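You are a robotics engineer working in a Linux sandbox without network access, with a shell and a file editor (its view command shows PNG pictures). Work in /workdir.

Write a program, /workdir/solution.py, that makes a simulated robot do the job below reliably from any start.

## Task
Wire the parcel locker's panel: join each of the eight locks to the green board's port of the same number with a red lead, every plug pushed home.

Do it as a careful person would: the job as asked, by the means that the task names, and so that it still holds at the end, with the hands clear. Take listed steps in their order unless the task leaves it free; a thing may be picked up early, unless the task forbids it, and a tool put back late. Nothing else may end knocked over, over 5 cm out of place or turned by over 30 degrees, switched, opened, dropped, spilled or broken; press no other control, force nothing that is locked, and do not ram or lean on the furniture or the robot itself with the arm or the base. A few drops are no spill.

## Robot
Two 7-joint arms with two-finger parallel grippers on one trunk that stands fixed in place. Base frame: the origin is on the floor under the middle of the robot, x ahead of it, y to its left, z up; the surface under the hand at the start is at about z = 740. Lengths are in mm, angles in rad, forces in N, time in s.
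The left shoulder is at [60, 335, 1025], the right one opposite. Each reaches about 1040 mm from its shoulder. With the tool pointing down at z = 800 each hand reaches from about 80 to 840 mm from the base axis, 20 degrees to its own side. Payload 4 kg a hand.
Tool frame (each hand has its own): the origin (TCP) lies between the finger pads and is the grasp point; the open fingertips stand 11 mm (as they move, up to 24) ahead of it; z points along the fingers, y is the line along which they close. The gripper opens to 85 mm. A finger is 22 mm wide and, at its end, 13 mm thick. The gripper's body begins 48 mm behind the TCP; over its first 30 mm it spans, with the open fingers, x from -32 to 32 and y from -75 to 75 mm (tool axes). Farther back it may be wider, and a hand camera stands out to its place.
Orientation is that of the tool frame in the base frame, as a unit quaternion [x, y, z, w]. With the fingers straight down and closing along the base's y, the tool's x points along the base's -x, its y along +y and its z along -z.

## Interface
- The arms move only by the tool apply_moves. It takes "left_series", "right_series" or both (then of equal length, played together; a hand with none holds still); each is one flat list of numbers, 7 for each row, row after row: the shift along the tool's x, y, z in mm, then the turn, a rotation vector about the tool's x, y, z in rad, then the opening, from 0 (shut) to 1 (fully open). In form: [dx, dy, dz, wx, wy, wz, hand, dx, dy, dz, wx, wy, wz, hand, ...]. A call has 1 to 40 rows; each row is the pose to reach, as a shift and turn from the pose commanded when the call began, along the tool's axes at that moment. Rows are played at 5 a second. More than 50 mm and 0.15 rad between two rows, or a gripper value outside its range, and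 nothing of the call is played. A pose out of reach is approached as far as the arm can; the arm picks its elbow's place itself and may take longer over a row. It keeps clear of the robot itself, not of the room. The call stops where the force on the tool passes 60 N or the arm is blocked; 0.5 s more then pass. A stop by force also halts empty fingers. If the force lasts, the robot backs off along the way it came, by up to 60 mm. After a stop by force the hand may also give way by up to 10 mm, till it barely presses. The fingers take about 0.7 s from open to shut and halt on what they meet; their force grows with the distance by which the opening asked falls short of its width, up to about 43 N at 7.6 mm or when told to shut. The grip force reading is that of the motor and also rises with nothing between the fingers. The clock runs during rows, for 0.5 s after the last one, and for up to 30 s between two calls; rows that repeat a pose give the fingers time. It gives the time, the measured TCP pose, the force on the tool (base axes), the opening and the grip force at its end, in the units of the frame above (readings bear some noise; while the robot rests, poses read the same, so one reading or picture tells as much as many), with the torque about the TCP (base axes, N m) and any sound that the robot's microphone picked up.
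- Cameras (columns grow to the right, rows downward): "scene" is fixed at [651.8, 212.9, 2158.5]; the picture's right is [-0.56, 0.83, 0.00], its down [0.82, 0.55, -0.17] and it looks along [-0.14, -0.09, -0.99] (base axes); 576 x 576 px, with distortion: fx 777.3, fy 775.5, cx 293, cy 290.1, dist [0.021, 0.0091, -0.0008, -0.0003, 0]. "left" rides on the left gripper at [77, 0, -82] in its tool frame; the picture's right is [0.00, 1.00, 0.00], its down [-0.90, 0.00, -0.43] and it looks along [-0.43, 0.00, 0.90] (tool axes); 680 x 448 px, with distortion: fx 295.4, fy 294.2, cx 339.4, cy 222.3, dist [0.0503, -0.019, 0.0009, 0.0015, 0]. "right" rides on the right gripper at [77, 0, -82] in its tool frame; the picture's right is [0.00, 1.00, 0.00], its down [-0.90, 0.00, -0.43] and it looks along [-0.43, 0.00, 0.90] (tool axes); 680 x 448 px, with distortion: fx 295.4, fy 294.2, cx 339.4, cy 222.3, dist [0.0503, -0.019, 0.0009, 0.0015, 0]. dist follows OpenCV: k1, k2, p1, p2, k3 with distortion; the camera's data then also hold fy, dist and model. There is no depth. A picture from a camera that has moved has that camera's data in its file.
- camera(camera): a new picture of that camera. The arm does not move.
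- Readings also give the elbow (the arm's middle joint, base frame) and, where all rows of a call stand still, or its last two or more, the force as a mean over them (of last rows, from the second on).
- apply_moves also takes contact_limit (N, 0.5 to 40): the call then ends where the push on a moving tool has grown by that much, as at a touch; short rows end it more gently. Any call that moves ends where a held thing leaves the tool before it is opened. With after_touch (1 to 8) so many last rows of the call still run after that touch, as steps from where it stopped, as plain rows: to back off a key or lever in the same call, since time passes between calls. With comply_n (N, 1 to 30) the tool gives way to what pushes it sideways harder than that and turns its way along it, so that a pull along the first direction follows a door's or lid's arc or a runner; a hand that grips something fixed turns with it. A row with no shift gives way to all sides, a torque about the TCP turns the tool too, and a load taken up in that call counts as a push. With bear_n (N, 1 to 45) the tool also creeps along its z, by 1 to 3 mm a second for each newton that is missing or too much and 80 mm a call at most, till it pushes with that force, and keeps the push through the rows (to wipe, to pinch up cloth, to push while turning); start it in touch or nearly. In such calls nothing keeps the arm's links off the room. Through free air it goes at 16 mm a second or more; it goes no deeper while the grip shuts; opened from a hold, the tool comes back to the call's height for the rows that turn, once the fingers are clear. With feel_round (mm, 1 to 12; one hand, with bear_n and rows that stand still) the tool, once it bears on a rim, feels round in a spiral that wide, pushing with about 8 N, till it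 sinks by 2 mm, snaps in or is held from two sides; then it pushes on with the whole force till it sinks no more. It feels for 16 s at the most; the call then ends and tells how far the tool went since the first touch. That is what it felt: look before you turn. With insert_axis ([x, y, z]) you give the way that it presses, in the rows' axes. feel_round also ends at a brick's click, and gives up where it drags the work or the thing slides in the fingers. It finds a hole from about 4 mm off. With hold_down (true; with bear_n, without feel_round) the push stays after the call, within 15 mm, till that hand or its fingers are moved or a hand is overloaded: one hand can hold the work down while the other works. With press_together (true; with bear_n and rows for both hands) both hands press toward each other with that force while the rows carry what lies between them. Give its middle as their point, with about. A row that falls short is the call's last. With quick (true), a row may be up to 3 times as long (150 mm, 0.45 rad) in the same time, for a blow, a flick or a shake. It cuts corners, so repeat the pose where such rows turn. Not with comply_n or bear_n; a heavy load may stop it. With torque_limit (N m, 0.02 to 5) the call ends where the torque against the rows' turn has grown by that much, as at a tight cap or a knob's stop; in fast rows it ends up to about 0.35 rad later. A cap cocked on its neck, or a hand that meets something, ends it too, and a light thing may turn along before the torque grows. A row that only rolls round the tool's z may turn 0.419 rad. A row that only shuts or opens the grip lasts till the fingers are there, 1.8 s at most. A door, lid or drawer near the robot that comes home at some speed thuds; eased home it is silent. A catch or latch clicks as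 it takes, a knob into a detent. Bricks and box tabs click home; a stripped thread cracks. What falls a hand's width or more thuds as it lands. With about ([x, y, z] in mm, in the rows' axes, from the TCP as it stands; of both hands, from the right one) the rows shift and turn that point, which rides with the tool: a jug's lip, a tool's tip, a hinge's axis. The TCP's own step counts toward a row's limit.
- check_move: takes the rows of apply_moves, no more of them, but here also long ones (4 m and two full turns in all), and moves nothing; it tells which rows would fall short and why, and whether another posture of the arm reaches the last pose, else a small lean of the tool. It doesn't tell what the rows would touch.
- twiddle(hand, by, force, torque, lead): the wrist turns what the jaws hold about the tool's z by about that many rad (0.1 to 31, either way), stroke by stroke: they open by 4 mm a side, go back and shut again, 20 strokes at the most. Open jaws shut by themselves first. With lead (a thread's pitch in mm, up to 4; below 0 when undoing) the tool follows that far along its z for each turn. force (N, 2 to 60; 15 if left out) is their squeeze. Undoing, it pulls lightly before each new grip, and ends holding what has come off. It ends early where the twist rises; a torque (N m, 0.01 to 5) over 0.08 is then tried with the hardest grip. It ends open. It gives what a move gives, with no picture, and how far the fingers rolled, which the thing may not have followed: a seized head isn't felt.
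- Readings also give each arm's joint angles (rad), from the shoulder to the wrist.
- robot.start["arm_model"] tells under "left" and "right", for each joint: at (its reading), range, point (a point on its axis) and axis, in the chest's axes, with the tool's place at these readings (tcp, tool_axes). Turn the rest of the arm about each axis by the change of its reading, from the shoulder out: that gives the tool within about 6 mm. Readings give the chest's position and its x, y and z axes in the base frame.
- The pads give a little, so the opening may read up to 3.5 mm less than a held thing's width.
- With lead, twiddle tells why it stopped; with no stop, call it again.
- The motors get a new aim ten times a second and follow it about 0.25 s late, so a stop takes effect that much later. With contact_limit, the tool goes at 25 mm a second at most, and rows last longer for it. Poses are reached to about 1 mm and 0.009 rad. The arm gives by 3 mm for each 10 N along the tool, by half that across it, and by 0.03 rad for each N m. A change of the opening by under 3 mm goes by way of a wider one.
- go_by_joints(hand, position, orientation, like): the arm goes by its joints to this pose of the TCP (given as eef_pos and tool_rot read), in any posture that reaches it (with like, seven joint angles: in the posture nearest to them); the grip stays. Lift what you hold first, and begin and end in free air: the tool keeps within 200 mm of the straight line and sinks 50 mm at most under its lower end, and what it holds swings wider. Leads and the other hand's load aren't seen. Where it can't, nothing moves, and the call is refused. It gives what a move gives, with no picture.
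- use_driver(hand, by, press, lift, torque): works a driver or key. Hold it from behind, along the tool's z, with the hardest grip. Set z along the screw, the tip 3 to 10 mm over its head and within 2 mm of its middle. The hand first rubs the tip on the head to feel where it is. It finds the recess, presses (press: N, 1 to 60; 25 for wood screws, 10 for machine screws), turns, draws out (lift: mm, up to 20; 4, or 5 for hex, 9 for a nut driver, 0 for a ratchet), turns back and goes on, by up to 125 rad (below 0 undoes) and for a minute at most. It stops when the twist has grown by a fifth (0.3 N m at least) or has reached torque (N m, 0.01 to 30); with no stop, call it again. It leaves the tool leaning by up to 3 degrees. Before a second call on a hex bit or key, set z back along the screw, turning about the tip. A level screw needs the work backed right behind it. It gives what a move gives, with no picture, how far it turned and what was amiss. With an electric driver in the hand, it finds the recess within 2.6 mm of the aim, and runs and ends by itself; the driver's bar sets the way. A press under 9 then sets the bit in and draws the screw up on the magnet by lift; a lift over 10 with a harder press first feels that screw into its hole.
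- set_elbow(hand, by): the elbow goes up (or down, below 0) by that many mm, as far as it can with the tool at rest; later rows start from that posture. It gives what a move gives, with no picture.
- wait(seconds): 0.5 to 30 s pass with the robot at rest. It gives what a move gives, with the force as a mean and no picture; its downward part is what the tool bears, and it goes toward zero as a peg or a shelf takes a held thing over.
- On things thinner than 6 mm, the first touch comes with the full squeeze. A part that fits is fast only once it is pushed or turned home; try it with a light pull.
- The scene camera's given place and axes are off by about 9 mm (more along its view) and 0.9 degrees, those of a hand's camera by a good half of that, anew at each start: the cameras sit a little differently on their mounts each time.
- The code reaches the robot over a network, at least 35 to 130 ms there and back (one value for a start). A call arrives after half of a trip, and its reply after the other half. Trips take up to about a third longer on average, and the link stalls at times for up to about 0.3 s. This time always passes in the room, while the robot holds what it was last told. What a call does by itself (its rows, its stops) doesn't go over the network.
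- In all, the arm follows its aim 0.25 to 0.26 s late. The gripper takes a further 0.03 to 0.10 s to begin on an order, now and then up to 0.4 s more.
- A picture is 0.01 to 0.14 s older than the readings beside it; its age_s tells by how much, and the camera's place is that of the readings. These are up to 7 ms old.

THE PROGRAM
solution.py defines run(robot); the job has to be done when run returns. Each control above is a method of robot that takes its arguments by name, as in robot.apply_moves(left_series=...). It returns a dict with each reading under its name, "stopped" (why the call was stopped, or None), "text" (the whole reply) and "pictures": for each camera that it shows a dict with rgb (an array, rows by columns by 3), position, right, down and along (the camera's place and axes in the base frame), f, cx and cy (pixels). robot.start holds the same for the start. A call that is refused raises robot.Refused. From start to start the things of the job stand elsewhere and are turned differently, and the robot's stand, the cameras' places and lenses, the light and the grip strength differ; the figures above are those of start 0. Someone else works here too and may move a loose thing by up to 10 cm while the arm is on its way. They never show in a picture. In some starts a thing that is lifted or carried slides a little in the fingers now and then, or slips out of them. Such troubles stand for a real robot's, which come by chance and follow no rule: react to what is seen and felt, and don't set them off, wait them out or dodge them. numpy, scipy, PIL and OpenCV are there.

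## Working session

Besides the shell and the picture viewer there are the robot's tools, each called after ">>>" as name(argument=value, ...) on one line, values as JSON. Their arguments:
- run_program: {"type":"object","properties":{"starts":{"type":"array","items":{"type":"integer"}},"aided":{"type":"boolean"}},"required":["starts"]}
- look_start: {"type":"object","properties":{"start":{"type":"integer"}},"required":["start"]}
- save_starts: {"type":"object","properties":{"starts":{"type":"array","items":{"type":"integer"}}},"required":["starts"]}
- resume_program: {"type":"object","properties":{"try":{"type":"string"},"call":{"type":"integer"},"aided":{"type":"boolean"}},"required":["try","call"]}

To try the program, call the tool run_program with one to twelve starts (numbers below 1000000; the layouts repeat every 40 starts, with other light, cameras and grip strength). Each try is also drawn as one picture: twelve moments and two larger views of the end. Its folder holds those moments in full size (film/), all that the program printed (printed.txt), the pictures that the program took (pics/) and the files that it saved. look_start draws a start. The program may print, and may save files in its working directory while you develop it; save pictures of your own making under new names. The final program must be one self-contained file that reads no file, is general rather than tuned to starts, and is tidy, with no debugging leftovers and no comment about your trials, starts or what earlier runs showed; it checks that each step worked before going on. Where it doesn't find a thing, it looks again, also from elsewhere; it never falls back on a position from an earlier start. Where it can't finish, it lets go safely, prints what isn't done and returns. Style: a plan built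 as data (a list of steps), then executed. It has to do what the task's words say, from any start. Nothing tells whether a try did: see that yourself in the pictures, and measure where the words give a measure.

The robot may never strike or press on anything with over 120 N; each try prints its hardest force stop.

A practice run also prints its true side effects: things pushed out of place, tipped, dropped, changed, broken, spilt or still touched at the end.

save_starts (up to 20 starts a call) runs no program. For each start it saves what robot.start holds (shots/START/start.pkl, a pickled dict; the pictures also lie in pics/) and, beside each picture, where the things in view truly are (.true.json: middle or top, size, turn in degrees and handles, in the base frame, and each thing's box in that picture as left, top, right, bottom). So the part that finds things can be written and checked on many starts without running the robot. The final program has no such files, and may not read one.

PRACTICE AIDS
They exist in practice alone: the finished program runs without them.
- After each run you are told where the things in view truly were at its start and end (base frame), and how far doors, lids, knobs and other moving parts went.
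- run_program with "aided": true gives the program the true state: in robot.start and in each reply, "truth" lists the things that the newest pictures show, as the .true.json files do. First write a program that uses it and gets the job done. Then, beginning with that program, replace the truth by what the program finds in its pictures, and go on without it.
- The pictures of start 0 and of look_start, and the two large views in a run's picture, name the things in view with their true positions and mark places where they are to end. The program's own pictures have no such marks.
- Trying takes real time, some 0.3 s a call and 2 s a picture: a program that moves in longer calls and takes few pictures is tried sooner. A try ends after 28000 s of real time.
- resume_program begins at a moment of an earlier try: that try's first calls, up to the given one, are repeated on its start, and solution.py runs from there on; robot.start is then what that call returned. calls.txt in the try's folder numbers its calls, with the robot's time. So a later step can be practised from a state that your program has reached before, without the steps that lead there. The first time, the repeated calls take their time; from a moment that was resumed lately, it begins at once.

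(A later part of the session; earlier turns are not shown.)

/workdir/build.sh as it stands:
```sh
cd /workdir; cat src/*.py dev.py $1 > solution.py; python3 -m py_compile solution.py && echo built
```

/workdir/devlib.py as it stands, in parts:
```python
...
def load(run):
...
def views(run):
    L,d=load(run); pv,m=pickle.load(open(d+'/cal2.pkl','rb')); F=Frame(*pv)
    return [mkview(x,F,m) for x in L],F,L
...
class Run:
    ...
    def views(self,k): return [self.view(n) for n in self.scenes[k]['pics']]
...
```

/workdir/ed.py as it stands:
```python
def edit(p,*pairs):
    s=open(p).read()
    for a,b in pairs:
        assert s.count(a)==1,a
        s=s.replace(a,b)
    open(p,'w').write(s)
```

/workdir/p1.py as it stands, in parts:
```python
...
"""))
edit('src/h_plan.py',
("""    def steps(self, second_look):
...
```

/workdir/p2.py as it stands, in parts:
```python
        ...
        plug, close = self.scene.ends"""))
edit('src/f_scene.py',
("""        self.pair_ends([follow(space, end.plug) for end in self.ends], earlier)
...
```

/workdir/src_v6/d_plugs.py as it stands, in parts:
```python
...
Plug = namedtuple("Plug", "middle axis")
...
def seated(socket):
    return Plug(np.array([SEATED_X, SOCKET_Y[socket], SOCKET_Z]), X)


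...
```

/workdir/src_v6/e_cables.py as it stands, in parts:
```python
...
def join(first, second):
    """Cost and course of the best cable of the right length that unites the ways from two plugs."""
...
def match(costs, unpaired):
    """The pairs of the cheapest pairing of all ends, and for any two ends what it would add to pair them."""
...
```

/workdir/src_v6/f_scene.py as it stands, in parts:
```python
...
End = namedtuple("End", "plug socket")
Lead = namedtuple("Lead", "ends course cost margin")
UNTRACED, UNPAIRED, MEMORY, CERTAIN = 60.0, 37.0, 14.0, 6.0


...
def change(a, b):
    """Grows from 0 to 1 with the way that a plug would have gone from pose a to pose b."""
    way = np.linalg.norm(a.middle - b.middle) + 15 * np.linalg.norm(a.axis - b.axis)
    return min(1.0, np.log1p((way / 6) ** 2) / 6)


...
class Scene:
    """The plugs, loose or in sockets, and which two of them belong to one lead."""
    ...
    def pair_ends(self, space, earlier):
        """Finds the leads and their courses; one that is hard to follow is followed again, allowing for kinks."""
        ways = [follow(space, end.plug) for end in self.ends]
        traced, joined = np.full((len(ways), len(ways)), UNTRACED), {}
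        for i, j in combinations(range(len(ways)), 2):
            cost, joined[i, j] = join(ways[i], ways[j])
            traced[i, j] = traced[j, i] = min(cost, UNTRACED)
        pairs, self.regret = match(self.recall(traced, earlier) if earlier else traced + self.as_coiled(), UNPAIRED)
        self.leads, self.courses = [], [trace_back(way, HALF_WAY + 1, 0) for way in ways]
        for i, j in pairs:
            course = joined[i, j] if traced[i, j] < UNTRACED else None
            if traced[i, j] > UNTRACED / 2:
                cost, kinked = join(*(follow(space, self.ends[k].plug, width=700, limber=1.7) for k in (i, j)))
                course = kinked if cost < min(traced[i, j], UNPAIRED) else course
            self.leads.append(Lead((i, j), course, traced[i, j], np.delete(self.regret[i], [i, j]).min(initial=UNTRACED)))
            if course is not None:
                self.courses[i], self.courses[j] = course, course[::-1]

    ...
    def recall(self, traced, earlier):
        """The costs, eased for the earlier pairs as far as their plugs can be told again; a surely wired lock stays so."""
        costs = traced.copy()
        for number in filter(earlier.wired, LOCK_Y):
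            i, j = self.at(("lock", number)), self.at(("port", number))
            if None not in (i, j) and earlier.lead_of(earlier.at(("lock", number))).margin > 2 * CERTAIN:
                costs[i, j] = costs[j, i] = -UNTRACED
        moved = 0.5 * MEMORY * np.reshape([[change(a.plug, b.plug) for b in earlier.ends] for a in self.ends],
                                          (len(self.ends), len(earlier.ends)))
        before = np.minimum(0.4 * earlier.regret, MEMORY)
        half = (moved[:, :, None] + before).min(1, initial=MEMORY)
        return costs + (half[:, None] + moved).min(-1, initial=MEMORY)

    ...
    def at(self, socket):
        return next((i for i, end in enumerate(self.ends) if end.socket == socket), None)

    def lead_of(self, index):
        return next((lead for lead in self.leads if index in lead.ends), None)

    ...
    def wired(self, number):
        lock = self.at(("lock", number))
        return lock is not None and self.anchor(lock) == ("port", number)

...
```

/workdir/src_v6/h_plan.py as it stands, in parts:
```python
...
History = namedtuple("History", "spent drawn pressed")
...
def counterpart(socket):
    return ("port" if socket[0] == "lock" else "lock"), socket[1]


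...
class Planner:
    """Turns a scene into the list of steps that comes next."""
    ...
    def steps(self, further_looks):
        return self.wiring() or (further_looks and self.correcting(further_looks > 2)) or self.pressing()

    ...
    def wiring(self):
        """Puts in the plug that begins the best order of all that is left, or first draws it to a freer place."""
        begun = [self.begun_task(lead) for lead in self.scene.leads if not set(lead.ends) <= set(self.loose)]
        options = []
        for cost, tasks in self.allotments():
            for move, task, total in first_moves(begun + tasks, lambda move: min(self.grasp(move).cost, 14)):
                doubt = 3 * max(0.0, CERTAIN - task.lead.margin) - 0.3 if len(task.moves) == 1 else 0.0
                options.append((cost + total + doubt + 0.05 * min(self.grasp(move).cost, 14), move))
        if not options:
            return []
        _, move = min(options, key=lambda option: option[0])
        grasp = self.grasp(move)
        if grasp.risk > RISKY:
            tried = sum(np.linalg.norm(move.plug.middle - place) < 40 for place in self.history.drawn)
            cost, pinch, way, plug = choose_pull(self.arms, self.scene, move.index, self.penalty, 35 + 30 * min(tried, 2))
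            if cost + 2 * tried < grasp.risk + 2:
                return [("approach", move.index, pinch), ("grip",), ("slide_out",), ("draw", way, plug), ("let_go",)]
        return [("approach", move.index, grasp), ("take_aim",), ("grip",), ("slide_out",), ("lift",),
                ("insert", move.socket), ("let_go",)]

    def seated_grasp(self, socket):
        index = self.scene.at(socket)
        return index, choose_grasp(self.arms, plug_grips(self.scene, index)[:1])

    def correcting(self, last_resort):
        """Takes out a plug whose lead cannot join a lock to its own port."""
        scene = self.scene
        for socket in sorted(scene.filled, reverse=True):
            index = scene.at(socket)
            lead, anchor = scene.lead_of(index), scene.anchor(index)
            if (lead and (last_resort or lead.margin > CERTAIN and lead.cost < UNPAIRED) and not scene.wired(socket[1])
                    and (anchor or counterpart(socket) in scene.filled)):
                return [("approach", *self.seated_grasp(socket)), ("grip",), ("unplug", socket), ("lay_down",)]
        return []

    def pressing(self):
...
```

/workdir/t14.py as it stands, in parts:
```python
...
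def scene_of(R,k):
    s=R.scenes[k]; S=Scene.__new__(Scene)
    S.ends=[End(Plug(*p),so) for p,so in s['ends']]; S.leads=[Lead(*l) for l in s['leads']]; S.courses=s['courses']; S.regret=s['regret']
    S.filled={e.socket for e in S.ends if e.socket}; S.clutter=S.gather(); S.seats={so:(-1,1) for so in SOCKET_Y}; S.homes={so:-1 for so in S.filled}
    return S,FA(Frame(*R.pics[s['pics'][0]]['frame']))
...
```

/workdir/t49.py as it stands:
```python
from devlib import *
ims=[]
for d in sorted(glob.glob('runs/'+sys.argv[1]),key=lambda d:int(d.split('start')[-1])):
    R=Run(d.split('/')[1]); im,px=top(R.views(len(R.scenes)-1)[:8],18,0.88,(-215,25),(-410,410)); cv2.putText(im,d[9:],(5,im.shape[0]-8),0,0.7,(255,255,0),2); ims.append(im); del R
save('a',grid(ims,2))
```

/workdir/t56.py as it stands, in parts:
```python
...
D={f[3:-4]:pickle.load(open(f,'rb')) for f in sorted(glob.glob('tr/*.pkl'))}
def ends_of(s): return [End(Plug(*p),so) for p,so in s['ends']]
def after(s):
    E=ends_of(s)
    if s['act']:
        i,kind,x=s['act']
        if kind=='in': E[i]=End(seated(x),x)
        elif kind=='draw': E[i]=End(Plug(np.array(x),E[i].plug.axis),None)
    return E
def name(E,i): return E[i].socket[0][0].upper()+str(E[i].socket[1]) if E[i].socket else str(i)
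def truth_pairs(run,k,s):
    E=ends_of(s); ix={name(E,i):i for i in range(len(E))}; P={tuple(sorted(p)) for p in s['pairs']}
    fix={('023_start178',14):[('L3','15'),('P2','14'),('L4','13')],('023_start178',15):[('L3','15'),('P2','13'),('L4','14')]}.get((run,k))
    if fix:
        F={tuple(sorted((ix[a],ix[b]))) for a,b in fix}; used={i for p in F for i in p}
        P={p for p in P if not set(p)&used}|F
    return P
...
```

```bash
cd /workdir; (python3 t56.py M=30,UT=45,UP=30 M=30,UT=38,UP=26 M=30,keep=0.45,UT=45,UP=30 M=40,keep=0.45,UT=45,UP=30 > o0.txt & python3 t56.py M=30,keep=0.45,mv=0.35 M=30,keep=0.45,mv=0.5 M=30,keep=0.45,mv=0.25 M=40,keep=0.45,mv=0.35 > o1.txt; wait); cat o0.txt o1.txt; python3 - <<'EOF'
exec(open('/workdir/t56.py').read().split("if __name__")[0])
for k in (12,13,14,15,16):
    s=D['023_start178'][k]; E=ends_of(s)
    print(k,[(name(E,i)+'-'+name(E,j),int(s['T'][i,j])) for i,j in combinations(range(16),2) if s['T'][i,j]<70 and name(E,i)[1:] not in ('5','6','7','8')])
EOF
```

```text
M=30,UT=45,UP=30 neg 0 <6 0 <12 15 <20 48 of 550
    [('t86', 2, 8.7), ('142', 1, 8.5), ('178', 15, 9.0)]
M=30,UT=38,UP=26 neg 0 <6 0 <12 14 <20 48 of 550
    [('t86', 2, 8.7), ('142', 1, 8.5), ('178', 15, 9.0)]
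M=30,keep=0.45,UT=45,UP=30 neg 0 <6 0 <12 8 <20 34 of 550
    [('t86', 2, 8.7), ('142', 1, 9.4)]
M=40,keep=0.45,UT=45,UP=30 neg 0 <6 0 <12 3 <20 29 of 550
    [('142', 1, 9.4)]
M=30,keep=0.45,mv=0.35 neg 1 <6 2 <12 16 <20 55 of 550
    [('t86', 2, 6.2), ('126', 10, 8.4), ('142', 1, 9.4), ('178', 15, -6.6), ('184', 3, 9.1)]
M=30,keep=0.45,mv=0.5 neg 1 <6 1 <12 9 <20 34 of 550
    [('t86', 2, 8.7), ('142', 1, 9.4), ('178', 15, -1.2)]
M=30,keep=0.45,mv=0.25 neg 2 <6 5 <12 28 <20 83 of 550
    [('t86', 2, 4.5), ('126', 10, 7.1), ('141', 9, 8.8), ('142', 1, 9.4), ('166', 10, 8.8), ('177', 2, 8.7), ('178', 15, -10.1), ('184', 3, 7.1)]
M=40,keep=0.45,mv=0.35 neg 1 <6 1 <12 11 <20 39 of 550
    [('t86', 2, 8.2), ('126', 10, 9.9), ('142', 1, 9.4), ('178', 15, -2.4)]
12 [('P1-L1', 12), ('P1-L4', 30), ('P1-14', 19), ('L4-14', 14), ('11-15', 10), ('12-13', 14)]
13 [('P1-L1', 13), ('L1-L4', 41), ('L3-L4', 30), ('L3-14', 14), ('L4-14', 15), ('12-13', 12), ('14-15', 48)]
14 [('P1-L1', 14), ('P2-L3', 18), ('P2-L4', 17), ('P2-13', 24), ('P2-14', 11), ('P2-15', 41), ('L1-L4', 36), ('L3-L4', 28), ('L3-13', 15), ('L3-14', 18), ('L4-13', 13), ('L4-14', 19), ('13-14', 9), ('13-15', 42)]
15 [('P1-L1', 13), ('P2-13', 11), ('P2-15', 16), ('L1-L4', 35), ('L3-L4', 27), ('L3-14', 12), ('L4-14', 12), ('13-14', 25), ('13-15', 26), ('14-15', 36)]
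16 [('P1-L1', 17), ('P2-15', 11), ('L2-L3', 41), ('L2-L4', 32), ('L2-14', 40), ('L3-L4', 36), ('L3-14', 24), ('L4-14', 13)]
```

```bash
cd /workdir; cat > t57.py <<'EOF'
# does a confidently wrong memory get overruled after the next move?
exec(open('/workdir/t56.py').read().split("if __name__")[0])
def test(M,keep,UT,R0):
    res=[]
    for run in list(D)[::2]:
        for k,s in enumerate(D[run][:9]):
            if not s['act'] or s['act'][1]!='in': continue
            E=ends_of(s); T=truth_pairs(run,k,s); i=s['act'][0]; j=[sum(p)-i for p in T if i in p][0]
            if E[j].socket: continue
            c=[(np.linalg.norm(E[m].plug.middle-E[j].plug.middle),m) for m in range(len(E)) if m not in (i,j) and not E[m].socket]
            d,m=min(c); n=[sum(p)-m for p in T if m in p][0]
            if d>90: continue
            W=(T-{tuple(sorted((i,j))),tuple(sorted((m,n)))})|{(i,m),(j,n)}
            pr=np.full((len(E),)*2,100.0)
            pr[i,j]=pr[j,i]=pr[m,n]=pr[n,m]=R0
            for a,b in W: pr[a,b]=pr[b,a]=0
            np.fill_diagonal(pr,np.inf)
            s2=D[run][k+1]; E2=ends_of(s2); pe=after(s)
            moved=0.5*M*np.array([[change(a.plug,b.plug) for b in pe] for a in E2])
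            half=(moved[:,:,None]+np.minimum(keep*pr,M)).min(1,initial=M)
            C=np.minimum(s2['T'],UT)+(half[:,None]+moved).min(-1,initial=M)
            pairs,regret=match(C,(UT+M)/2)
            res.append(set(pairs)==truth_pairs(run,k+1,s2))
    print(M,keep,UT,R0,'recovered',sum(res),'of',len(res),flush=True)
for a in sys.argv[1:]: test(*eval(a))
EOF
(python3 t57.py 14,0.4,60,100 30,0.45,45,100 30,0.45,45,30 26,0.45,45,100 30,0.4,50,30 > o0.txt & python3 t56.py M=26,keep=0.45,UT=45,UP=29.5 M=30,keep=0.4,UT=50,UP=32 M=26,keep=0.45,UT=50,UP=32 > o1.txt; wait); cat o0.txt o1.txt
```

```text
14 0.4 60 100 recovered 35 of 36
30 0.45 45 100 recovered 34 of 36
30 0.45 45 30 recovered 34 of 36
26 0.45 45 100 recovered 34 of 36
30 0.4 50 30 recovered 34 of 36
M=26,keep=0.45,UT=45,UP=29.5 neg 0 <6 0 <12 13 <20 44 of 550
    [('t86', 2, 7.6), ('126', 10, 9.5), ('142', 1, 9.4), ('178', 15, 8.8)]
M=30,keep=0.4,UT=50,UP=32 neg 0 <6 0 <12 15 <20 48 of 550
    [('t86', 2, 8.7), ('142', 1, 8.5), ('178', 15, 9.0)]
M=26,keep=0.45,UT=50,UP=32 neg 0 <6 0 <12 13 <20 44 of 550
    [('t86', 2, 7.6), ('126', 10, 9.5), ('142', 1, 9.4), ('178', 15, 8.8)]
```

```bash
cd /workdir; python3 - <<'EOF'
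from ed import edit
edit('src/f_scene.py',('UNTRACED, UNPAIRED, MEMORY, CERTAIN = 60.0, 37.0, 14.0, 6.0\n',
'''# Costs in pairing the ends: the most for a cable that cannot be followed, for an end left alone and for going against
# the earlier pairs; and the margin over the next best pairing that counts as certain.
UNTRACED, UNPAIRED, MEMORY, CERTAIN = 50.0, 38.0, 26.0, 9.0
'''),
('traced[i, j] > UNTRACED / 2','traced[i, j] > 0.6 * UNTRACED'),
('np.minimum(0.4 * earlier.regret, MEMORY)','np.minimum(0.45 * earlier.regret, MEMORY)'))
edit('src/h_plan.py',('''        """Takes out a plug whose lead cannot join a lock to its own port."""
        scene = self.scene
        for socket in sorted(scene.filled, reverse=True):
            index = scene.at(socket)
            lead, anchor = scene.lead_of(index), scene.anchor(index)
            if (lead and (last_resort or lead.margin > CERTAIN and lead.cost < UNPAIRED) and not scene.wired(socket[1])
                    and (anchor or counterpart(socket) in scene.filled)):
                return [("approach", *self.seated_grasp(socket)), ("grip",), ("unplug", socket), ("lay_down",)]
        return []
''','''        """Takes out a plug whose lead cannot join a lock to its own port; best one whose other end can then stay."""
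        scene, wrong = self.scene, []
        for socket in scene.filled:
            index = scene.at(socket)
            lead, anchor = scene.lead_of(index), scene.anchor(index)
            if (lead and (last_resort or lead.margin > CERTAIN and lead.cost < UNPAIRED) and not scene.wired(socket[1])
                    and (anchor or counterpart(socket) in scene.filled)):
                wrong.append((bool(anchor) and counterpart(anchor) not in scene.filled, socket))
        if not wrong:
            return []
        _, socket = max(wrong)
        return [("approach", *self.seated_grasp(socket)), ("grip",), ("unplug", socket), ("lay_down",)]
'''),
('doubt = 3 * max(0.0, CERTAIN - task.lead.margin)','doubt = 2 * max(0.0, CERTAIN - task.lead.margin)'))
EOF
cat > t58.py <<'EOF'
from devlib import *
from t14 import scene_of
R=Run('023_start178')
S,A=scene_of(R,20); print([s[0] if s[0]!='unplug' else s for s in Planner(A,S,History([],[],[])).steps(1)])
# sequential re-run with the real Scene class
S,A=scene_of(R,11); prev=None
acts={11:None}
import re
D=pickle.load(open('tr/023_start178.pkl','rb'))
filled=set(R.scenes[10]['filled'])
for k in range(11,16):
    S=Scene(R.views(k),R.scenes[k]['filled'],prev)
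    nm=lambda i:(S.ends[i].socket[0][0].upper()+str(S.ends[i].socket[1])) if S.ends[i].socket else '(%.0f,%.0f)'%tuple(S.ends[i].plug.middle[:2])
    print(k,' ; '.join(f'{nm(l.ends[0])}-{nm(l.ends[1])} {l.cost:.0f}/{l.margin:.0f}' for l in S.leads))
    i,kind,x=D[k]['act']; i=int(np.argmin([np.linalg.norm(e.plug.middle-D[k]['ends'][i][0][0]) for e in S.ends]))
    S.ends[i]=End(seated(x),x) if kind=='in' else End(Plug(np.array(x),S.ends[i].plug.axis),None); prev=S
EOF
python3 t58.py; sh build.sh
```

```text
['approach', 'grip', ('unplug', ('lock', 2)), 'lay_down']
11 (-112,104)-(-105,147) 11/50 ; (-153,377)-(-172,334) 14/50 ; L4-(-84,-12) 15/50 ; P8-L8 12/44 ; P7-L7 12/10 ; P6-L6 15/10 ; P5-L5 12/32 ; P1-L1 14/50
12 (-153,377)-(-172,334) 14/50 ; (-114,104)-(-107,152) 11/50 ; L4-(-129,-32) 14/50 ; P8-L8 12/50 ; P7-L7 11/20 ; P6-L6 14/20 ; P5-L5 14/50 ; P1-L1 12/50
13 (-172,334)-(-153,377) 12/50 ; L4-(-130,-32) 15/10 ; L3-(-46,213) 50/10 ; P8-L8 11/50 ; P7-L7 12/50 ; P6-L6 14/50 ; P5-L5 14/50 ; P1-L1 14/50
14 L4-(-129,-32) 13/11 ; L3-(-46,213) 50/11 ; P8-L8 12/50 ; P7-L7 13/50 ; P6-L6 14/50 ; P5-L5 13/50 ; P2-(-131,350) 11/15 ; P1-L1 14/50
15 L4-(-168,-22) 12/9 ; L3-(-44,211) 50/9 ; P8-L8 13/50 ; P7-L7 13/50 ; P6-L6 15/50 ; P5-L5 15/50 ; P2-(-135,345) 12/16 ; P1-L1 13/50
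built
```

>>> run_program(starts=[162,163,168,169,170,171,173,175,183,185,186,187])

```text
start 162: the program ran to its end; ended at 906 s after 582 calls; force stops 0; side effects: none; picture: runs/024_start162/film.png
truly, at the start (base frame, mm): lock lead middle [431.0, 371.0, 743.0]; barrel plug middle [544.0, 394.0, 746.0], turned -99.0 degrees; barrel plug middle [546.0, 322.0, 746.0], turned -106.0 degrees; lock lead middle [541.0, 375.0, 744.0]; barrel plug middle [651.0, 329.0, 746.0], turned -126.0 degrees; barrel plug middle [621.0, 293.0, 746.0], turned -119.0 degrees; lock lead middle [533.0, 228.0, 743.0]; barrel plug middle [649.0, 205.0, 746.0], turned -113.0 degrees; barrel plug middle [630.0, 162.0, 746.0], turned -113.0 degrees; lock lead middle [501.0, 12.0, 745.0]; barrel plug middle [584.0, 98.0, 747.0], turned -51.0 degrees; barrel plug middle [607.0, 57.0, 747.0], turned -55.0 degrees; lock lead middle [500.0, 40.0, 744.0]; barrel plug middle [615.0, 1.0, 746.0], turned -118.0 degrees; barrel plug middle [579.0, -45.0, 747.0], turned -131.0 degrees; lock lead middle [546.0, -123.0, 743.0]
truly, at the end (base frame, mm): lock lead middle [621.0, 275.0, 760.0]; barrel plug middle [717.0, 391.0, 776.0], turned -91.0 degrees; barrel plug middle [717.0, 149.0, 776.0], turned -90.0 degrees; lock lead middle [615.0, 222.0, 760.0]; barrel plug middle [717.0, 329.0, 776.0], turned -90.0 degrees; barrel plug middle [717.0, 115.0, 776.0], turned -90.0 degrees; lock lead middle [612.0, 175.0, 757.0]; barrel plug middle [717.0, 267.0, 776.0], turned -90.0 degrees; barrel plug middle [717.0, 81.0, 776.0], turned -90.0 degrees; lock lead middle [615.0, 100.0, 759.0]; barrel plug middle [717.0, 205.0, 776.0], turned -90.0 degrees; barrel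 plug middle [717.0, 47.0, 776.0], turned -89.0 degrees; lock lead middle [612.0, -46.0, 758.0]; barrel plug middle [717.0, 13.0, 776.0], turned -90.0 degrees; barrel plug middle [717.0, -145.0, 776.0], turned -90.0 degrees; lock lead middle [611.0, -114.0, 760.0]
All eight locks are wired.

start 163: the program ran to its end; ended at 812 s after 534 calls; force stops 0; side effects: none; picture: runs/024_start163/film.png
truly, at the start (base frame, mm): lock lead middle [447.0, 383.0, 743.0]; barrel plug middle [564.0, 396.0, 746.0], turned -96.0 degrees; barrel plug middle [560.0, 349.0, 746.0], turned -95.0 degrees; lock lead middle [399.0, 204.0, 743.0]; barrel plug middle [497.0, 270.0, 746.0], turned -67.0 degrees; barrel plug middle [515.0, 227.0, 746.0], turned -67.0 degrees; lock lead middle [489.0, 203.0, 748.0]; barrel plug middle [603.0, 182.0, 746.0], turned -112.0 degrees; barrel plug middle [586.0, 138.0, 746.0], turned -112.0 degrees; lock lead middle [433.0, 57.0, 744.0]; barrel plug middle [552.0, 90.0, 746.0], turned -83.0 degrees; barrel plug middle [544.0, 41.0, 746.0], turned -85.0 degrees; lock lead middle [483.0, 25.0, 743.0]; barrel plug middle [599.0, 2.0, 746.0], turned -114.0 degrees; barrel plug middle [579.0, -41.0, 746.0], turned -110.0 degrees; lock lead middle [455.0, -162.0, 744.0]
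truly, at the end (base frame, mm): lock lead middle [570.0, 270.0, 762.0]; barrel plug middle [667.0, 391.0, 776.0], turned -90.0 degrees; barrel plug middle [667.0, 149.0, 776.0], turned -90.0 degrees; lock lead middle [565.0, 222.0, 759.0]; barrel plug middle [667.0, 329.0, 776.0], turned -90.0 degrees; barrel plug middle [667.0, 115.0, 776.0], turned -90.0 degrees; lock lead middle [563.0, 146.0, 761.0]; barrel plug middle [667.0, 205.0, 776.0], turned -89.0 degrees; barrel plug middle [667.0, 47.0, 776.0], turned -91.0 degrees; lock lead middle [561.0, 173.0, 759.0]; barrel plug middle [667.0, 267.0, 776.0], turned -90.0 degrees; barrel plug middle [667.0, 81.0, 776.0], turned -90.0 degrees; lock lead middle [558.0, -67.0, 759.0]; barrel plug middle [667.0, 13.0, 776.0], turned -90.0 degrees; barrel plug middle [667.0, -145.0, 776.0], turned -90.0 degrees; lock lead middle [574.0, -125.0, 759.0]
All eight locks are wired.

start 168: the program ran to its end; ended at 870 s after 582 calls; force stops 0; side effects: none; picture: runs/024_start168/film.png
truly, at the start (base frame, mm): lock lead middle [474.0, 287.0, 743.0]; barrel plug middle [591.0, 309.0, 746.0], turned -95.0 degrees; barrel plug middle [587.0, 262.0, 746.0], turned -95.0 degrees; lock lead middle [340.0, 32.0, 744.0]; barrel plug middle [453.0, 70.0, 747.0], turned -82.0 degrees; barrel plug middle [457.0, 24.0, 746.0], turned -83.0 degrees; lock lead middle [464.0, 62.0, 743.0]; barrel plug middle [575.0, 100.0, 746.0], turned -83.0 degrees; barrel plug middle [581.0, 53.0, 746.0], turned -83.0 degrees; lock lead middle [419.0, -91.0, 743.0]; barrel plug middle [535.0, -68.0, 746.0], turned -91.0 degrees; barrel plug middle [534.0, -115.0, 746.0], turned -91.0 degrees; lock lead middle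 [391.0, -181.0, 743.0]; barrel plug middle [506.0, -158.0, 746.0], turned -90.0 degrees; barrel plug middle [506.0, -205.0, 746.0], turned -90.0 degrees; lock lead middle [417.0, -280.0, 743.0]
truly, at the end (base frame, mm): lock lead middle [520.0, 117.0, 762.0]; barrel plug middle [617.0, 241.0, 776.0], turned -89.0 degrees; barrel plug middle [617.0, -1.0, 776.0], turned -90.0 degrees; lock lead middle [511.0, 25.0, 758.0]; barrel plug middle [617.0, 117.0, 776.0], turned -89.0 degrees; barrel plug middle [617.0, -69.0, 776.0], turned -91.0 degrees; lock lead middle [515.0, 73.0, 759.0]; barrel plug middle [617.0, 179.0, 776.0], turned -90.0 degrees; barrel plug middle [617.0, -35.0, 776.0], turned -90.0 degrees; lock lead middle [508.0, -23.0, 758.0]; barrel plug middle [617.0, 55.0, 776.0], turned -89.0 degrees; barrel plug middle [617.0, -103.0, 776.0], turned -90.0 degrees; lock lead middle [508.0, -215.0, 758.0]; barrel plug middle [617.0, -137.0, 776.0], turned -90.0 degrees; barrel plug middle [617.0, -295.0, 775.0], turned -90.0 degrees; lock lead middle [516.0, -308.0, 758.0]
All eight locks are wired.

start 169: the program ran to its end; ended at 812 s after 531 calls; force stops 0; side effects: none; picture: runs/024_start169/film.png
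truly, at the start (base frame, mm): lock lead middle [464.0, 467.0, 743.0]; barrel plug middle [582.0, 463.0, 746.0], turned -103.0 degrees; barrel plug middle [571.0, 417.0, 746.0], turned -103.0 degrees; lock lead middle [518.0, 397.0, 743.0]; barrel plug middle [637.0, 390.0, 746.0], turned -109.0 degrees; barrel plug middle [622.0, 345.0, 746.0], turned -109.0 degrees; lock lead middle [478.0, 274.0, 743.0]; barrel plug middle [593.0, 248.0, 746.0], turned -115.0 degrees; barrel plug middle [574.0, 205.0, 746.0], turned -115.0 degrees; lock lead middle [478.0, 172.0, 743.0]; barrel plug middle [593.0, 147.0, 746.0], turned -114.0 degrees; barrel plug middle [574.0, 104.0, 746.0], turned -113.0 degrees; lock lead middle [440.0, 40.0, 743.0]; barrel plug middle [555.0, 63.0, 746.0], turned -90.0 degrees; barrel plug middle [555.0, 16.0, 746.0], turned -90.0 degrees; lock lead middle [515.0, -17.0, 743.0]
truly, at the end (base frame, mm): lock lead middle [570.0, 319.0, 761.0]; barrel plug middle [667.0, 441.0, 776.0], turned -90.0 degrees; barrel plug middle [667.0, 199.0, 776.0], turned -90.0 degrees; lock lead middle [565.0, 269.0, 760.0]; barrel plug middle [667.0, 379.0, 776.0], turned -90.0 degrees; barrel plug middle [667.0, 165.0, 776.0], turned -90.0 degrees; lock lead middle [561.0, 225.0, 758.0]; barrel plug middle [667.0, 317.0, 776.0], turned -90.0 degrees; barrel plug middle [667.0, 131.0, 776.0], turned -90.0 degrees; lock lead middle [558.0, 178.0, 758.0]; barrel plug middle [667.0, 255.0, 776.0], turned -90.0 degrees; barrel plug middle [667.0, 97.0, 776.0], turned -90.0 degrees; lock lead middle [558.0, -17.0, 760.0]; barrel plug middle [667.0, 63.0, 776.0], turned -90.0 degrees; barrel plug middle [667.0, -95.0, 776.0], turned -90.0 degrees; lock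 lead middle [561.0, -67.0, 758.0]
All eight locks are wired.

start 170: the program ran to its end; ended at 851 s after 582 calls; force stops 0; side effects: none; picture: runs/024_start170/film.png
truly, at the start (base frame, mm): lock lead middle [464.0, 294.0, 745.0]; barrel plug middle [582.0, 276.0, 746.0], turned -116.0 degrees; barrel plug middle [561.0, 233.0, 746.0], turned -116.0 degrees; lock lead middle [510.0, 185.0, 743.0]; barrel plug middle [624.0, 155.0, 746.0], turned -116.0 degrees; barrel plug middle [603.0, 113.0, 746.0], turned -116.0 degrees; lock lead middle [448.0, 22.0, 743.0]; barrel plug middle [559.0, 62.0, 746.0], turned -82.0 degrees; barrel plug middle [566.0, 16.0, 746.0], turned -82.0 degrees; lock lead middle [501.0, -42.0, 743.0]; barrel plug middle [619.0, -43.0, 746.0], turned -102.0 degrees; barrel plug middle [609.0, -89.0, 746.0], turned -102.0 degrees; lock lead middle [463.0, -183.0, 743.0]; barrel plug middle [577.0, -154.0, 746.0], turned -87.0 degrees; barrel plug middle [579.0, -201.0, 746.0], turned -87.0 degrees; lock lead middle [517.0, -283.0, 743.0]
truly, at the end (base frame, mm): lock lead middle [569.0, 118.0, 763.0]; barrel plug middle [667.0, 241.0, 776.0], turned -90.0 degrees; barrel plug middle [667.0, -1.0, 776.0], turned -90.0 degrees; lock lead middle [566.0, 60.0, 760.0]; barrel plug middle [667.0, 179.0, 776.0], turned -90.0 degrees; barrel plug middle [667.0, -35.0, 776.0], turned -90.0 degrees; lock lead middle [563.0, 30.0, 758.0]; barrel plug middle [667.0, 117.0, 775.0], turned -89.0 degrees; barrel plug middle [667.0, -69.0, 776.0], turned -90.0 degrees; lock lead middle [558.0, -24.0, 758.0]; barrel plug middle [667.0, 55.0, 776.0], turned -90.0 degrees; barrel plug middle [667.0, -103.0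, 776.0], turned -90.0 degrees; lock lead middle [558.0, -218.0, 758.0]; barrel plug middle [667.0, -137.0, 776.0], turned -90.0 degrees; barrel plug middle [667.0, -295.0, 775.0], turned -90.0 degrees; lock lead middle [563.0, -275.0, 759.0]
All eight locks are wired.

start 171: the program ran to its end; ended at 856 s after 581 calls; force stops 0; side effects: none; picture: runs/024_start171/film.png
truly, at the start (base frame, mm): lock lead middle [482.0, 281.0, 743.0]; barrel plug middle [600.0, 292.0, 746.0], turned -96.0 degrees; barrel plug middle [594.0, 245.0, 746.0], turned -96.0 degrees; lock lead middle [559.0, 242.0, 744.0]; barrel plug middle [670.0, 208.0, 746.0], turned -119.0 degrees; barrel plug middle [647.0, 166.0, 746.0], turned -118.0 degrees; lock lead middle [537.0, 157.0, 743.0]; barrel plug middle [647.0, 116.0, 746.0], turned -122.0 degrees; barrel plug middle [622.0, 76.0, 746.0], turned -122.0 degrees; lock lead middle [573.0, 3.0, 744.0]; barrel plug middle [682.0, 44.0, 746.0], turned -75.0 degrees; barrel plug middle [690.0, 1.0, 746.0], turned -84.0 degrees; lock lead middle [500.0, -41.0, 744.0]; barrel plug middle [605.0, -86.0, 747.0], turned -123.0 degrees; barrel plug middle [590.0, -119.0, 746.0], turned -121.0 degrees; lock lead middle [545.0, -139.0, 743.0]
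truly, at the end (base frame, mm): lock lead middle [620.0, 170.0, 760.0]; barrel plug middle [717.0, 291.0, 776.0], turned -90.0 degrees; barrel plug middle [717.0, 49.0, 776.0], turned -90.0 degrees; lock lead middle [615.0, 123.0, 758.0]; barrel plug middle [717.0, 229.0, 776.0], turned -90.0 degrees; barrel plug middle [717.0, 15.0, 776.0], turned -90.0 degrees; lock lead middle [611.0, 74.0, 758.0]; barrel plug middle [717.0, 167.0, 776.0], turned -90.0 degrees; barrel plug middle [717.0, -19.0, 776.0], turned -90.0 degrees; lock lead middle [617.0, -5.0, 756.0]; barrel plug middle [716.0, 105.0, 775.0], turned -91.0 degrees; barrel plug middle [717.0, -53.0, 776.0], turned -90.0 degrees; lock lead middle [612.0, -148.0, 758.0]; barrel plug middle [717.0, -87.0, 776.0], turned -90.0 degrees; barrel plug middle [717.0, -245.0, 776.0], turned -90.0 degrees; lock lead middle [611.0, -214.0, 757.0]
All eight locks are wired.

start 173: the program ran to its end; ended at 1006 s after 627 calls; force stops 0; side effects: none; picture: runs/024_start173/film.png
truly, at the start (base frame, mm): lock lead middle [375.0, 325.0, 743.0]; barrel plug middle [491.0, 346.0, 746.0], turned -91.0 degrees; barrel plug middle [490.0, 299.0, 746.0], turned -91.0 degrees; lock lead middle [355.0, 258.0, 743.0]; barrel plug middle [472.0, 259.0, 746.0], turned -101.0 degrees; barrel plug middle [463.0, 213.0, 746.0], turned -101.0 degrees; lock lead middle [306.0, 57.0, 743.0]; barrel plug middle [401.0, 125.0, 746.0], turned -66.0 degrees; barrel plug middle [420.0, 82.0, 746.0], turned -66.0 degrees; lock lead middle [389.0, 106.0, 745.0]; barrel plug middle [505.0, 114.0, 746.0], turned -98.0 degrees; barrel plug middle [498.0, 67.0, 746.0], turned -98.0 degrees; lock lead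 middle [413.0, -58.0, 743.0]; barrel plug middle [525.0, -23.0, 746.0], turned -84.0 degrees; barrel plug middle [530.0, -70.0, 746.0], turned -84.0 degrees; lock lead middle [343.0, -183.0, 743.0]
truly, at the end (base frame, mm): lock lead middle [470.0, 220.0, 760.0]; barrel plug middle [567.0, 341.0, 776.0], turned -90.0 degrees; barrel plug middle [567.0, 99.0, 776.0], turned -90.0 degrees; lock lead middle [465.0, 172.0, 758.0]; barrel plug middle [567.0, 279.0, 776.0], turned -90.0 degrees; barrel plug middle [567.0, 65.0, 776.0], turned -90.0 degrees; lock lead middle [461.0, 124.0, 761.0]; barrel plug middle [567.0, 217.0, 776.0], turned -90.0 degrees; barrel plug middle [567.0, 31.0, 776.0], turned -90.0 degrees; lock lead middle [458.0, 77.0, 758.0]; barrel plug middle [567.0, 155.0, 776.0], turned -89.0 degrees; barrel plug middle [567.0, -3.0, 776.0], turned -90.0 degrees; lock lead middle [461.0, -163.0, 758.0]; barrel plug middle [567.0, -71.0, 776.0], turned -90.0 degrees; barrel plug middle [567.0, -257.0, 776.0], turned -90.0 degrees; lock lead middle [465.0, -212.0, 757.0]
All eight locks are wired.

start 175: the program ran to its end; ended at 839 s after 532 calls; force stops 0; side effects: none; picture: runs/024_start175/film.png
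truly, at the start (base frame, mm): lock lead middle [438.0, 291.0, 743.0]; barrel plug middle [555.0, 304.0, 746.0], turned -95.0 degrees; barrel plug middle [551.0, 257.0, 746.0], turned -95.0 degrees; lock lead middle [361.0, 190.0, 744.0]; barrel plug middle [471.0, 205.0, 746.0], turned -97.0 degrees; barrel plug middle [481.0, 172.0, 746.0], turned -90.0 degrees; lock lead middle [394.0, 125.0, 745.0]; barrel plug middle [505.0, 105.0, 746.0], turned -111.0 degrees; barrel plug middle [498.0, 65.0, 746.0], turned -114.0 degrees; lock lead middle [421.0, -13.0, 743.0]; barrel plug middle [539.0, -13.0, 746.0], turned -102.0 degrees; barrel plug middle [529.0, -59.0, 746.0], turned -102.0 degrees; lock lead middle [411.0, -131.0, 743.0]; barrel plug middle [526.0, -104.0, 746.0], turned -89.0 degrees; barrel plug middle [527.0, -151.0, 746.0], turned -88.0 degrees; lock lead middle [401.0, -242.0, 743.0]
truly, at the end (base frame, mm): lock lead middle [515.0, 123.0, 761.0]; barrel plug middle [617.0, 229.0, 776.0], turned -90.0 degrees; barrel plug middle [617.0, 15.0, 776.0], turned -90.0 degrees; lock lead middle [520.0, 168.0, 759.0]; barrel plug middle [617.0, 291.0, 776.0], turned -90.0 degrees; barrel plug middle [617.0, 49.0, 776.0], turned -90.0 degrees; lock lead middle [511.0, 76.0, 758.0]; barrel plug middle [617.0, 167.0, 776.0], turned -90.0 degrees; barrel plug middle [617.0, -19.0, 776.0], turned -90.0 degrees; lock lead middle [508.0, 25.0, 758.0]; barrel plug middle [617.0, 105.0, 776.0], turned -90.0 degrees; barrel plug middle [617.0, -53.0, 776.0], turned -90.0 degrees; lock lead middle [508.0, -167.0, 758.0]; barrel plug middle [617.0, -87.0, 776.0], turned -90.0 degrees; barrel plug middle [617.0, -245.0, 776.0], turned -90.0 degrees; lock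 lead middle [511.0, -214.0, 757.0]
All eight locks are wired.

start 183: the program ran to its end; ended at 930 s after 631 calls; force stops 0; side effects: none; picture: runs/024_start183/film.png
truly, at the start (base frame, mm): lock lead middle [445.0, 309.0, 743.0]; barrel plug middle [560.0, 333.0, 746.0], turned -90.0 degrees; barrel plug middle [560.0, 286.0, 746.0], turned -90.0 degrees; lock lead middle [455.0, 198.0, 744.0]; barrel plug middle [570.0, 230.0, 746.0], turned -83.0 degrees; barrel plug middle [569.0, 183.0, 746.0], turned -88.0 degrees; lock lead middle [404.0, 148.0, 744.0]; barrel plug middle [517.0, 139.0, 747.0], turned -110.0 degrees; barrel plug middle [514.0, 102.0, 746.0], turned -105.0 degrees; lock lead middle [485.0, 103.0, 744.0]; barrel plug middle [608.0, 86.0, 746.0], turned -107.0 degrees; barrel plug middle [580.0, 48.0, 746.0], turned -103.0 degrees; lock lead middle [466.0, -68.0, 743.0]; barrel plug middle [575.0, -23.0, 746.0], turned -79.0 degrees; barrel plug middle [584.0, -69.0, 746.0], turned -79.0 degrees; lock lead middle [424.0, -168.0, 743.0]
truly, at the end (base frame, mm): lock lead middle [570.0, 221.0, 759.0]; barrel plug middle [667.0, 341.0, 776.0], turned -89.0 degrees; barrel plug middle [667.0, 99.0, 775.0], turned -91.0 degrees; lock lead middle [565.0, 173.0, 758.0]; barrel plug middle [667.0, 279.0, 776.0], turned -90.0 degrees; barrel plug middle [667.0, 65.0, 776.0], turned -91.0 degrees; lock lead middle [561.0, 118.0, 760.0]; barrel plug middle [666.0, 217.0, 777.0], turned -89.0 degrees; barrel plug middle [667.0, 31.0, 776.0], turned -89.0 degrees; lock lead middle [558.0, 77.0, 756.0]; barrel plug middle [667.0, 155.0, 776.0], turned -89.0 degrees; barrel plug middle [667.0, -3.0, 776.0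], turned -90.0 degrees; lock lead middle [558.0, -115.0, 758.0]; barrel plug middle [667.0, -37.0, 776.0], turned -90.0 degrees; barrel plug middle [667.0, -195.0, 775.0], turned -90.0 degrees; lock lead middle [561.0, -165.0, 758.0]
All eight locks are wired.

start 185: the program ran to its end; ended at 921 s after 604 calls; force stops 0; side effects: none; picture: runs/024_start185/film.png
truly, at the start (base frame, mm): lock lead middle [481.0, 310.0, 743.0]; barrel plug middle [596.0, 335.0, 746.0], turned -89.0 degrees; barrel plug middle [597.0, 288.0, 746.0], turned -89.0 degrees; lock lead middle [525.0, 215.0, 743.0]; barrel plug middle [641.0, 232.0, 746.0], turned -94.0 degrees; barrel plug middle [638.0, 185.0, 746.0], turned -94.0 degrees; lock lead middle [512.0, 37.0, 743.0]; barrel plug middle [617.0, 90.0, 746.0], turned -75.0 degrees; barrel plug middle [630.0, 45.0, 746.0], turned -75.0 degrees; lock lead middle [423.0, 6.0, 744.0]; barrel plug middle [540.0, -3.0, 746.0], turned -105.0 degrees; barrel plug middle [528.0, -48.0, 746.0], turned -106.0 degrees; lock lead middle [520.0, -87.0, 743.0]; barrel plug middle [636.0, -68.0, 746.0], turned -92.0 degrees; barrel plug middle [634.0, -115.0, 746.0], turned -92.0 degrees; lock lead middle [524.0, -218.0, 744.0]
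truly, at the end (base frame, mm): lock lead middle [570.0, 170.0, 760.0]; barrel plug middle [667.0, 291.0, 776.0], turned -89.0 degrees; barrel plug middle [667.0, 49.0, 776.0], turned -90.0 degrees; lock lead middle [565.0, 122.0, 759.0]; barrel plug middle [667.0, 229.0, 776.0], turned -90.0 degrees; barrel plug middle [667.0, 15.0, 776.0], turned -90.0 degrees; lock lead middle [561.0, 73.0, 758.0]; barrel plug middle [667.0, 167.0, 776.0], turned -90.0 degrees; barrel plug middle [667.0, -19.0, 776.0], turned -90.0 degrees; lock lead middle [558.0, -171.0, 760.0]; barrel plug middle [667.0, -87.0, 776.0], turned -90.0 degrees; barrel plug middle [667.0, -245.0, 776.0], turned -90.0 degrees; lock lead middle [558.0, 27.0, 759.0]; barrel plug middle [667.0, 105.0, 776.0], turned -90.0 degrees; barrel plug middle [667.0, -53.0, 776.0], turned -90.0 degrees; lock lead middle [565.0, -250.0, 761.0]
All eight locks are wired.

start 186: the program ran to its end; ended at 1152 s after 740 calls; force stops 0; side effects: none; picture: runs/024_start186/film.png
truly, at the start (base frame, mm): lock lead middle [415.0, 189.0, 743.0]; barrel plug middle [498.0, 275.0, 746.0], turned -56.0 degrees; barrel plug middle [520.0, 235.0, 747.0], turned -52.0 degrees; lock lead middle [519.0, 110.0, 744.0]; barrel plug middle [599.0, 194.0, 747.0], turned -57.0 degrees; barrel plug middle [630.0, 153.0, 746.0], turned -60.0 degrees; lock lead middle [506.0, 145.0, 745.0]; barrel plug middle [617.0, 99.0, 747.0], turned -126.0 degrees; barrel plug middle [585.0, 59.0, 747.0], turned -130.0 degrees; lock lead middle [509.0, -52.0, 743.0]; barrel plug middle [613.0, 3.0, 746.0], turned -74.0 degrees; barrel plug middle [626.0, -42.0, 746.0], turned -74.0 degrees; lock lead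 middle [441.0, -159.0, 743.0]; barrel plug middle [537.0, -92.0, 746.0], turned -67.0 degrees; barrel plug middle [556.0, -135.0, 746.0], turned -67.0 degrees; lock lead middle [520.0, -124.0, 749.0]
truly, at the end (base frame, mm): lock lead middle [572.0, 174.0, 758.0]; barrel plug middle [667.0, 291.0, 776.0], turned -90.0 degrees; barrel plug middle [667.0, 49.0, 776.0], turned -90.0 degrees; lock lead middle [576.0, 107.0, 760.0]; barrel plug middle [667.0, 229.0, 776.0], turned -90.0 degrees; barrel plug middle [667.0, 15.0, 776.0], turned -90.0 degrees; lock lead middle [592.0, 96.0, 771.0]; barrel plug middle [667.0, 167.0, 776.0], turned -97.0 degrees; barrel plug middle [667.0, -19.0, 776.0], turned -91.0 degrees; lock lead middle [558.0, 27.0, 759.0]; barrel plug middle [667.0, 105.0, 776.0], turned -90.0 degrees; barrel plug middle [667.0, -53.0, 776.0], turned -90.0 degrees; lock lead middle [558.0, -167.0, 759.0]; barrel plug middle [667.0, -87.0, 776.0], turned -90.0 degrees; barrel plug middle [667.0, -245.0, 776.0], turned -91.0 degrees; lock lead middle [560.0, -218.0, 761.0]
All eight locks are wired.

start 187: the program ran to its end; ended at 918 s after 610 calls; force stops 0; side effects: none; picture: runs/024_start187/film.png
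truly, at the start (base frame, mm): lock lead middle [414.0, 200.0, 743.0]; barrel plug middle [491.0, 289.0, 746.0], turned -53.0 degrees; barrel plug middle [520.0, 251.0, 746.0], turned -53.0 degrees; lock lead middle [487.0, 146.0, 743.0]; barrel plug middle [601.0, 175.0, 746.0], turned -87.0 degrees; barrel plug middle [603.0, 128.0, 746.0], turned -87.0 degrees; lock lead middle [447.0, 67.0, 743.0]; barrel plug middle [563.0, 88.0, 746.0], turned -91.0 degrees; barrel plug middle [562.0, 41.0, 747.0], turned -91.0 degrees; lock lead middle [536.0, 15.0, 743.0]; barrel plug middle [638.0, 73.0, 746.0], turned -107.0 degrees; barrel plug middle [625.0, 28.0, 746.0], turned -107.0 degrees; lock lead middle [509.0, -111.0, 743.0]; barrel plug middle [616.0, -62.0, 746.0], turned -77.0 degrees; barrel plug middle [626.0, -108.0, 746.0], turned -77.0 degrees; lock lead middle [395.0, -160.0, 744.0]
truly, at the end (base frame, mm): lock lead middle [570.0, 169.0, 760.0]; barrel plug middle [667.0, 291.0, 776.0], turned -90.0 degrees; barrel plug middle [667.0, 49.0, 776.0], turned -90.0 degrees; lock lead middle [563.0, 81.0, 759.0]; barrel plug middle [667.0, 167.0, 776.0], turned -90.0 degrees; barrel plug middle [667.0, -19.0, 776.0], turned -91.0 degrees; lock lead middle [566.0, 112.0, 760.0]; barrel plug middle [667.0, 229.0, 776.0], turned -89.0 degrees; barrel plug middle [667.0, 15.0, 776.0], turned -90.0 degrees; lock lead middle [581.0, 18.0, 758.0]; barrel plug middle [667.0, -53.0, 776.0], turned -90.0 degrees; barrel plug middle [667.0, 105.0, 776.0], turned -90.0 degrees; lock lead middle [562.0, -202.0, 760.0]; barrel plug middle [667.0, -121.0, 776.0], turned -90.0 degrees; barrel plug middle [667.0, -307.0, 776.0], turned -90.0 degrees; lock lead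 middle [560.0, -179.0, 759.0]
All eight locks are wired.
```

```bash
cd /workdir; cp -r src src_v7; python3 odd.py '024_start*'; python3 t49.py '024_start*'
```

```text
== 024_start162 19 scenes  END real 1660 All eight locks are wired.
  S8 (-146,-254,6|-70) r9.0 r>L7
  S13 cable(-235,242,4|-34) r0.0 l
  S16 cable(-208,116,1|72) r0.0 l
== 024_start163 17 scenes  END real 1568 All eight locks are wired.
== 024_start168 19 scenes  END real 1637 All eight locks are wired.
  S3 cable(-218,194,6|44) r0.1 l
  S17 (-14,-175,36|0) r0.0 r PRESSlock5
== 024_start169 17 scenes  END real 1495 All eight locks are wired.
== 024_start170 19 scenes  END real 1644 All eight locks are wired.
  S15 cable(-64,253,3|39) r2.8 l
  S17 (-14,-175,36|0) r0.0 r PRESSlock5
== 024_start171 19 scenes  END real 1537 All eight locks are wired.
  S15 cable(-162,270,3|-69) r0.0 l
  S17 (-14,175,36|0) r0.0 l PRESSlock4
== 024_start173 21 scenes  END real 1919 All eight locks are wired.
  S7 cable(-214,110,6|16) r0.0 l
  S12 cable(-199,138,3|-65) r1.0 l
  S14 cable(-214,-124,5|20) r0.1 r
  S16 cable(-188,-100,2|-60) r0.0 r
== 024_start175 17 scenes  END real 1583 All eight locks are wired.
== 024_start183 21 scenes  END real 1730 All eight locks are wired.
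  S9 (-66,112,6|-18) r1.3 l !the fingers did not get just what they went 
  S12 cable(-113,70,5|26) r0.1 l
  S17 cable(-204,130,2|-62) r0.0 l
  S18 cable(-216,145,2|-72) r0.0 l
== 024_start185 20 scenes  END real 1691 All eight locks are wired.
  S14 cable(-222,51,2|-7) r0.0 l
  S16 L5-15:50/50 (-150,50,7|-39) r14.1 l !the fingers did not get just what they went 
  S17 cable(-153,2,5|73) r0.0 r
== 024_start186 25 scenes  END real 2173 All eight locks are wired.
  S8 cable(-226,286,2|-70) r0.0 l
  S9 cable(-222,-87,6|-73) r0.0 r
  S10 (-153,-228,7|-73) r14.8 r !another cable lies over the plug
  S11 (-141,-251,6|-65) r12.7 r !another cable lies over the plug
  S12 cable(-184,-170,4|-65) r9.0 r !the fingers did not get just what they went 
  S13 cable(-206,-127,5|-53) r0.4 r
  S14 cable(-202,-76,6|-74) r0.0 r
  S15 (-188,-166,7|-74) r9.0 r>L7
  S17 cable(-122,186,5|-106) r0.0 l
== 024_start187 20 scenes  END real 1761 All eight locks are wired.
  S3 (-134,-209,6|-51) r6.3 r !another cable lies over the plug
  S5 cable(-159,-176,5|-48) r0.0 r
  S13 cable(-154,155,6|-73) r0.0 l
```

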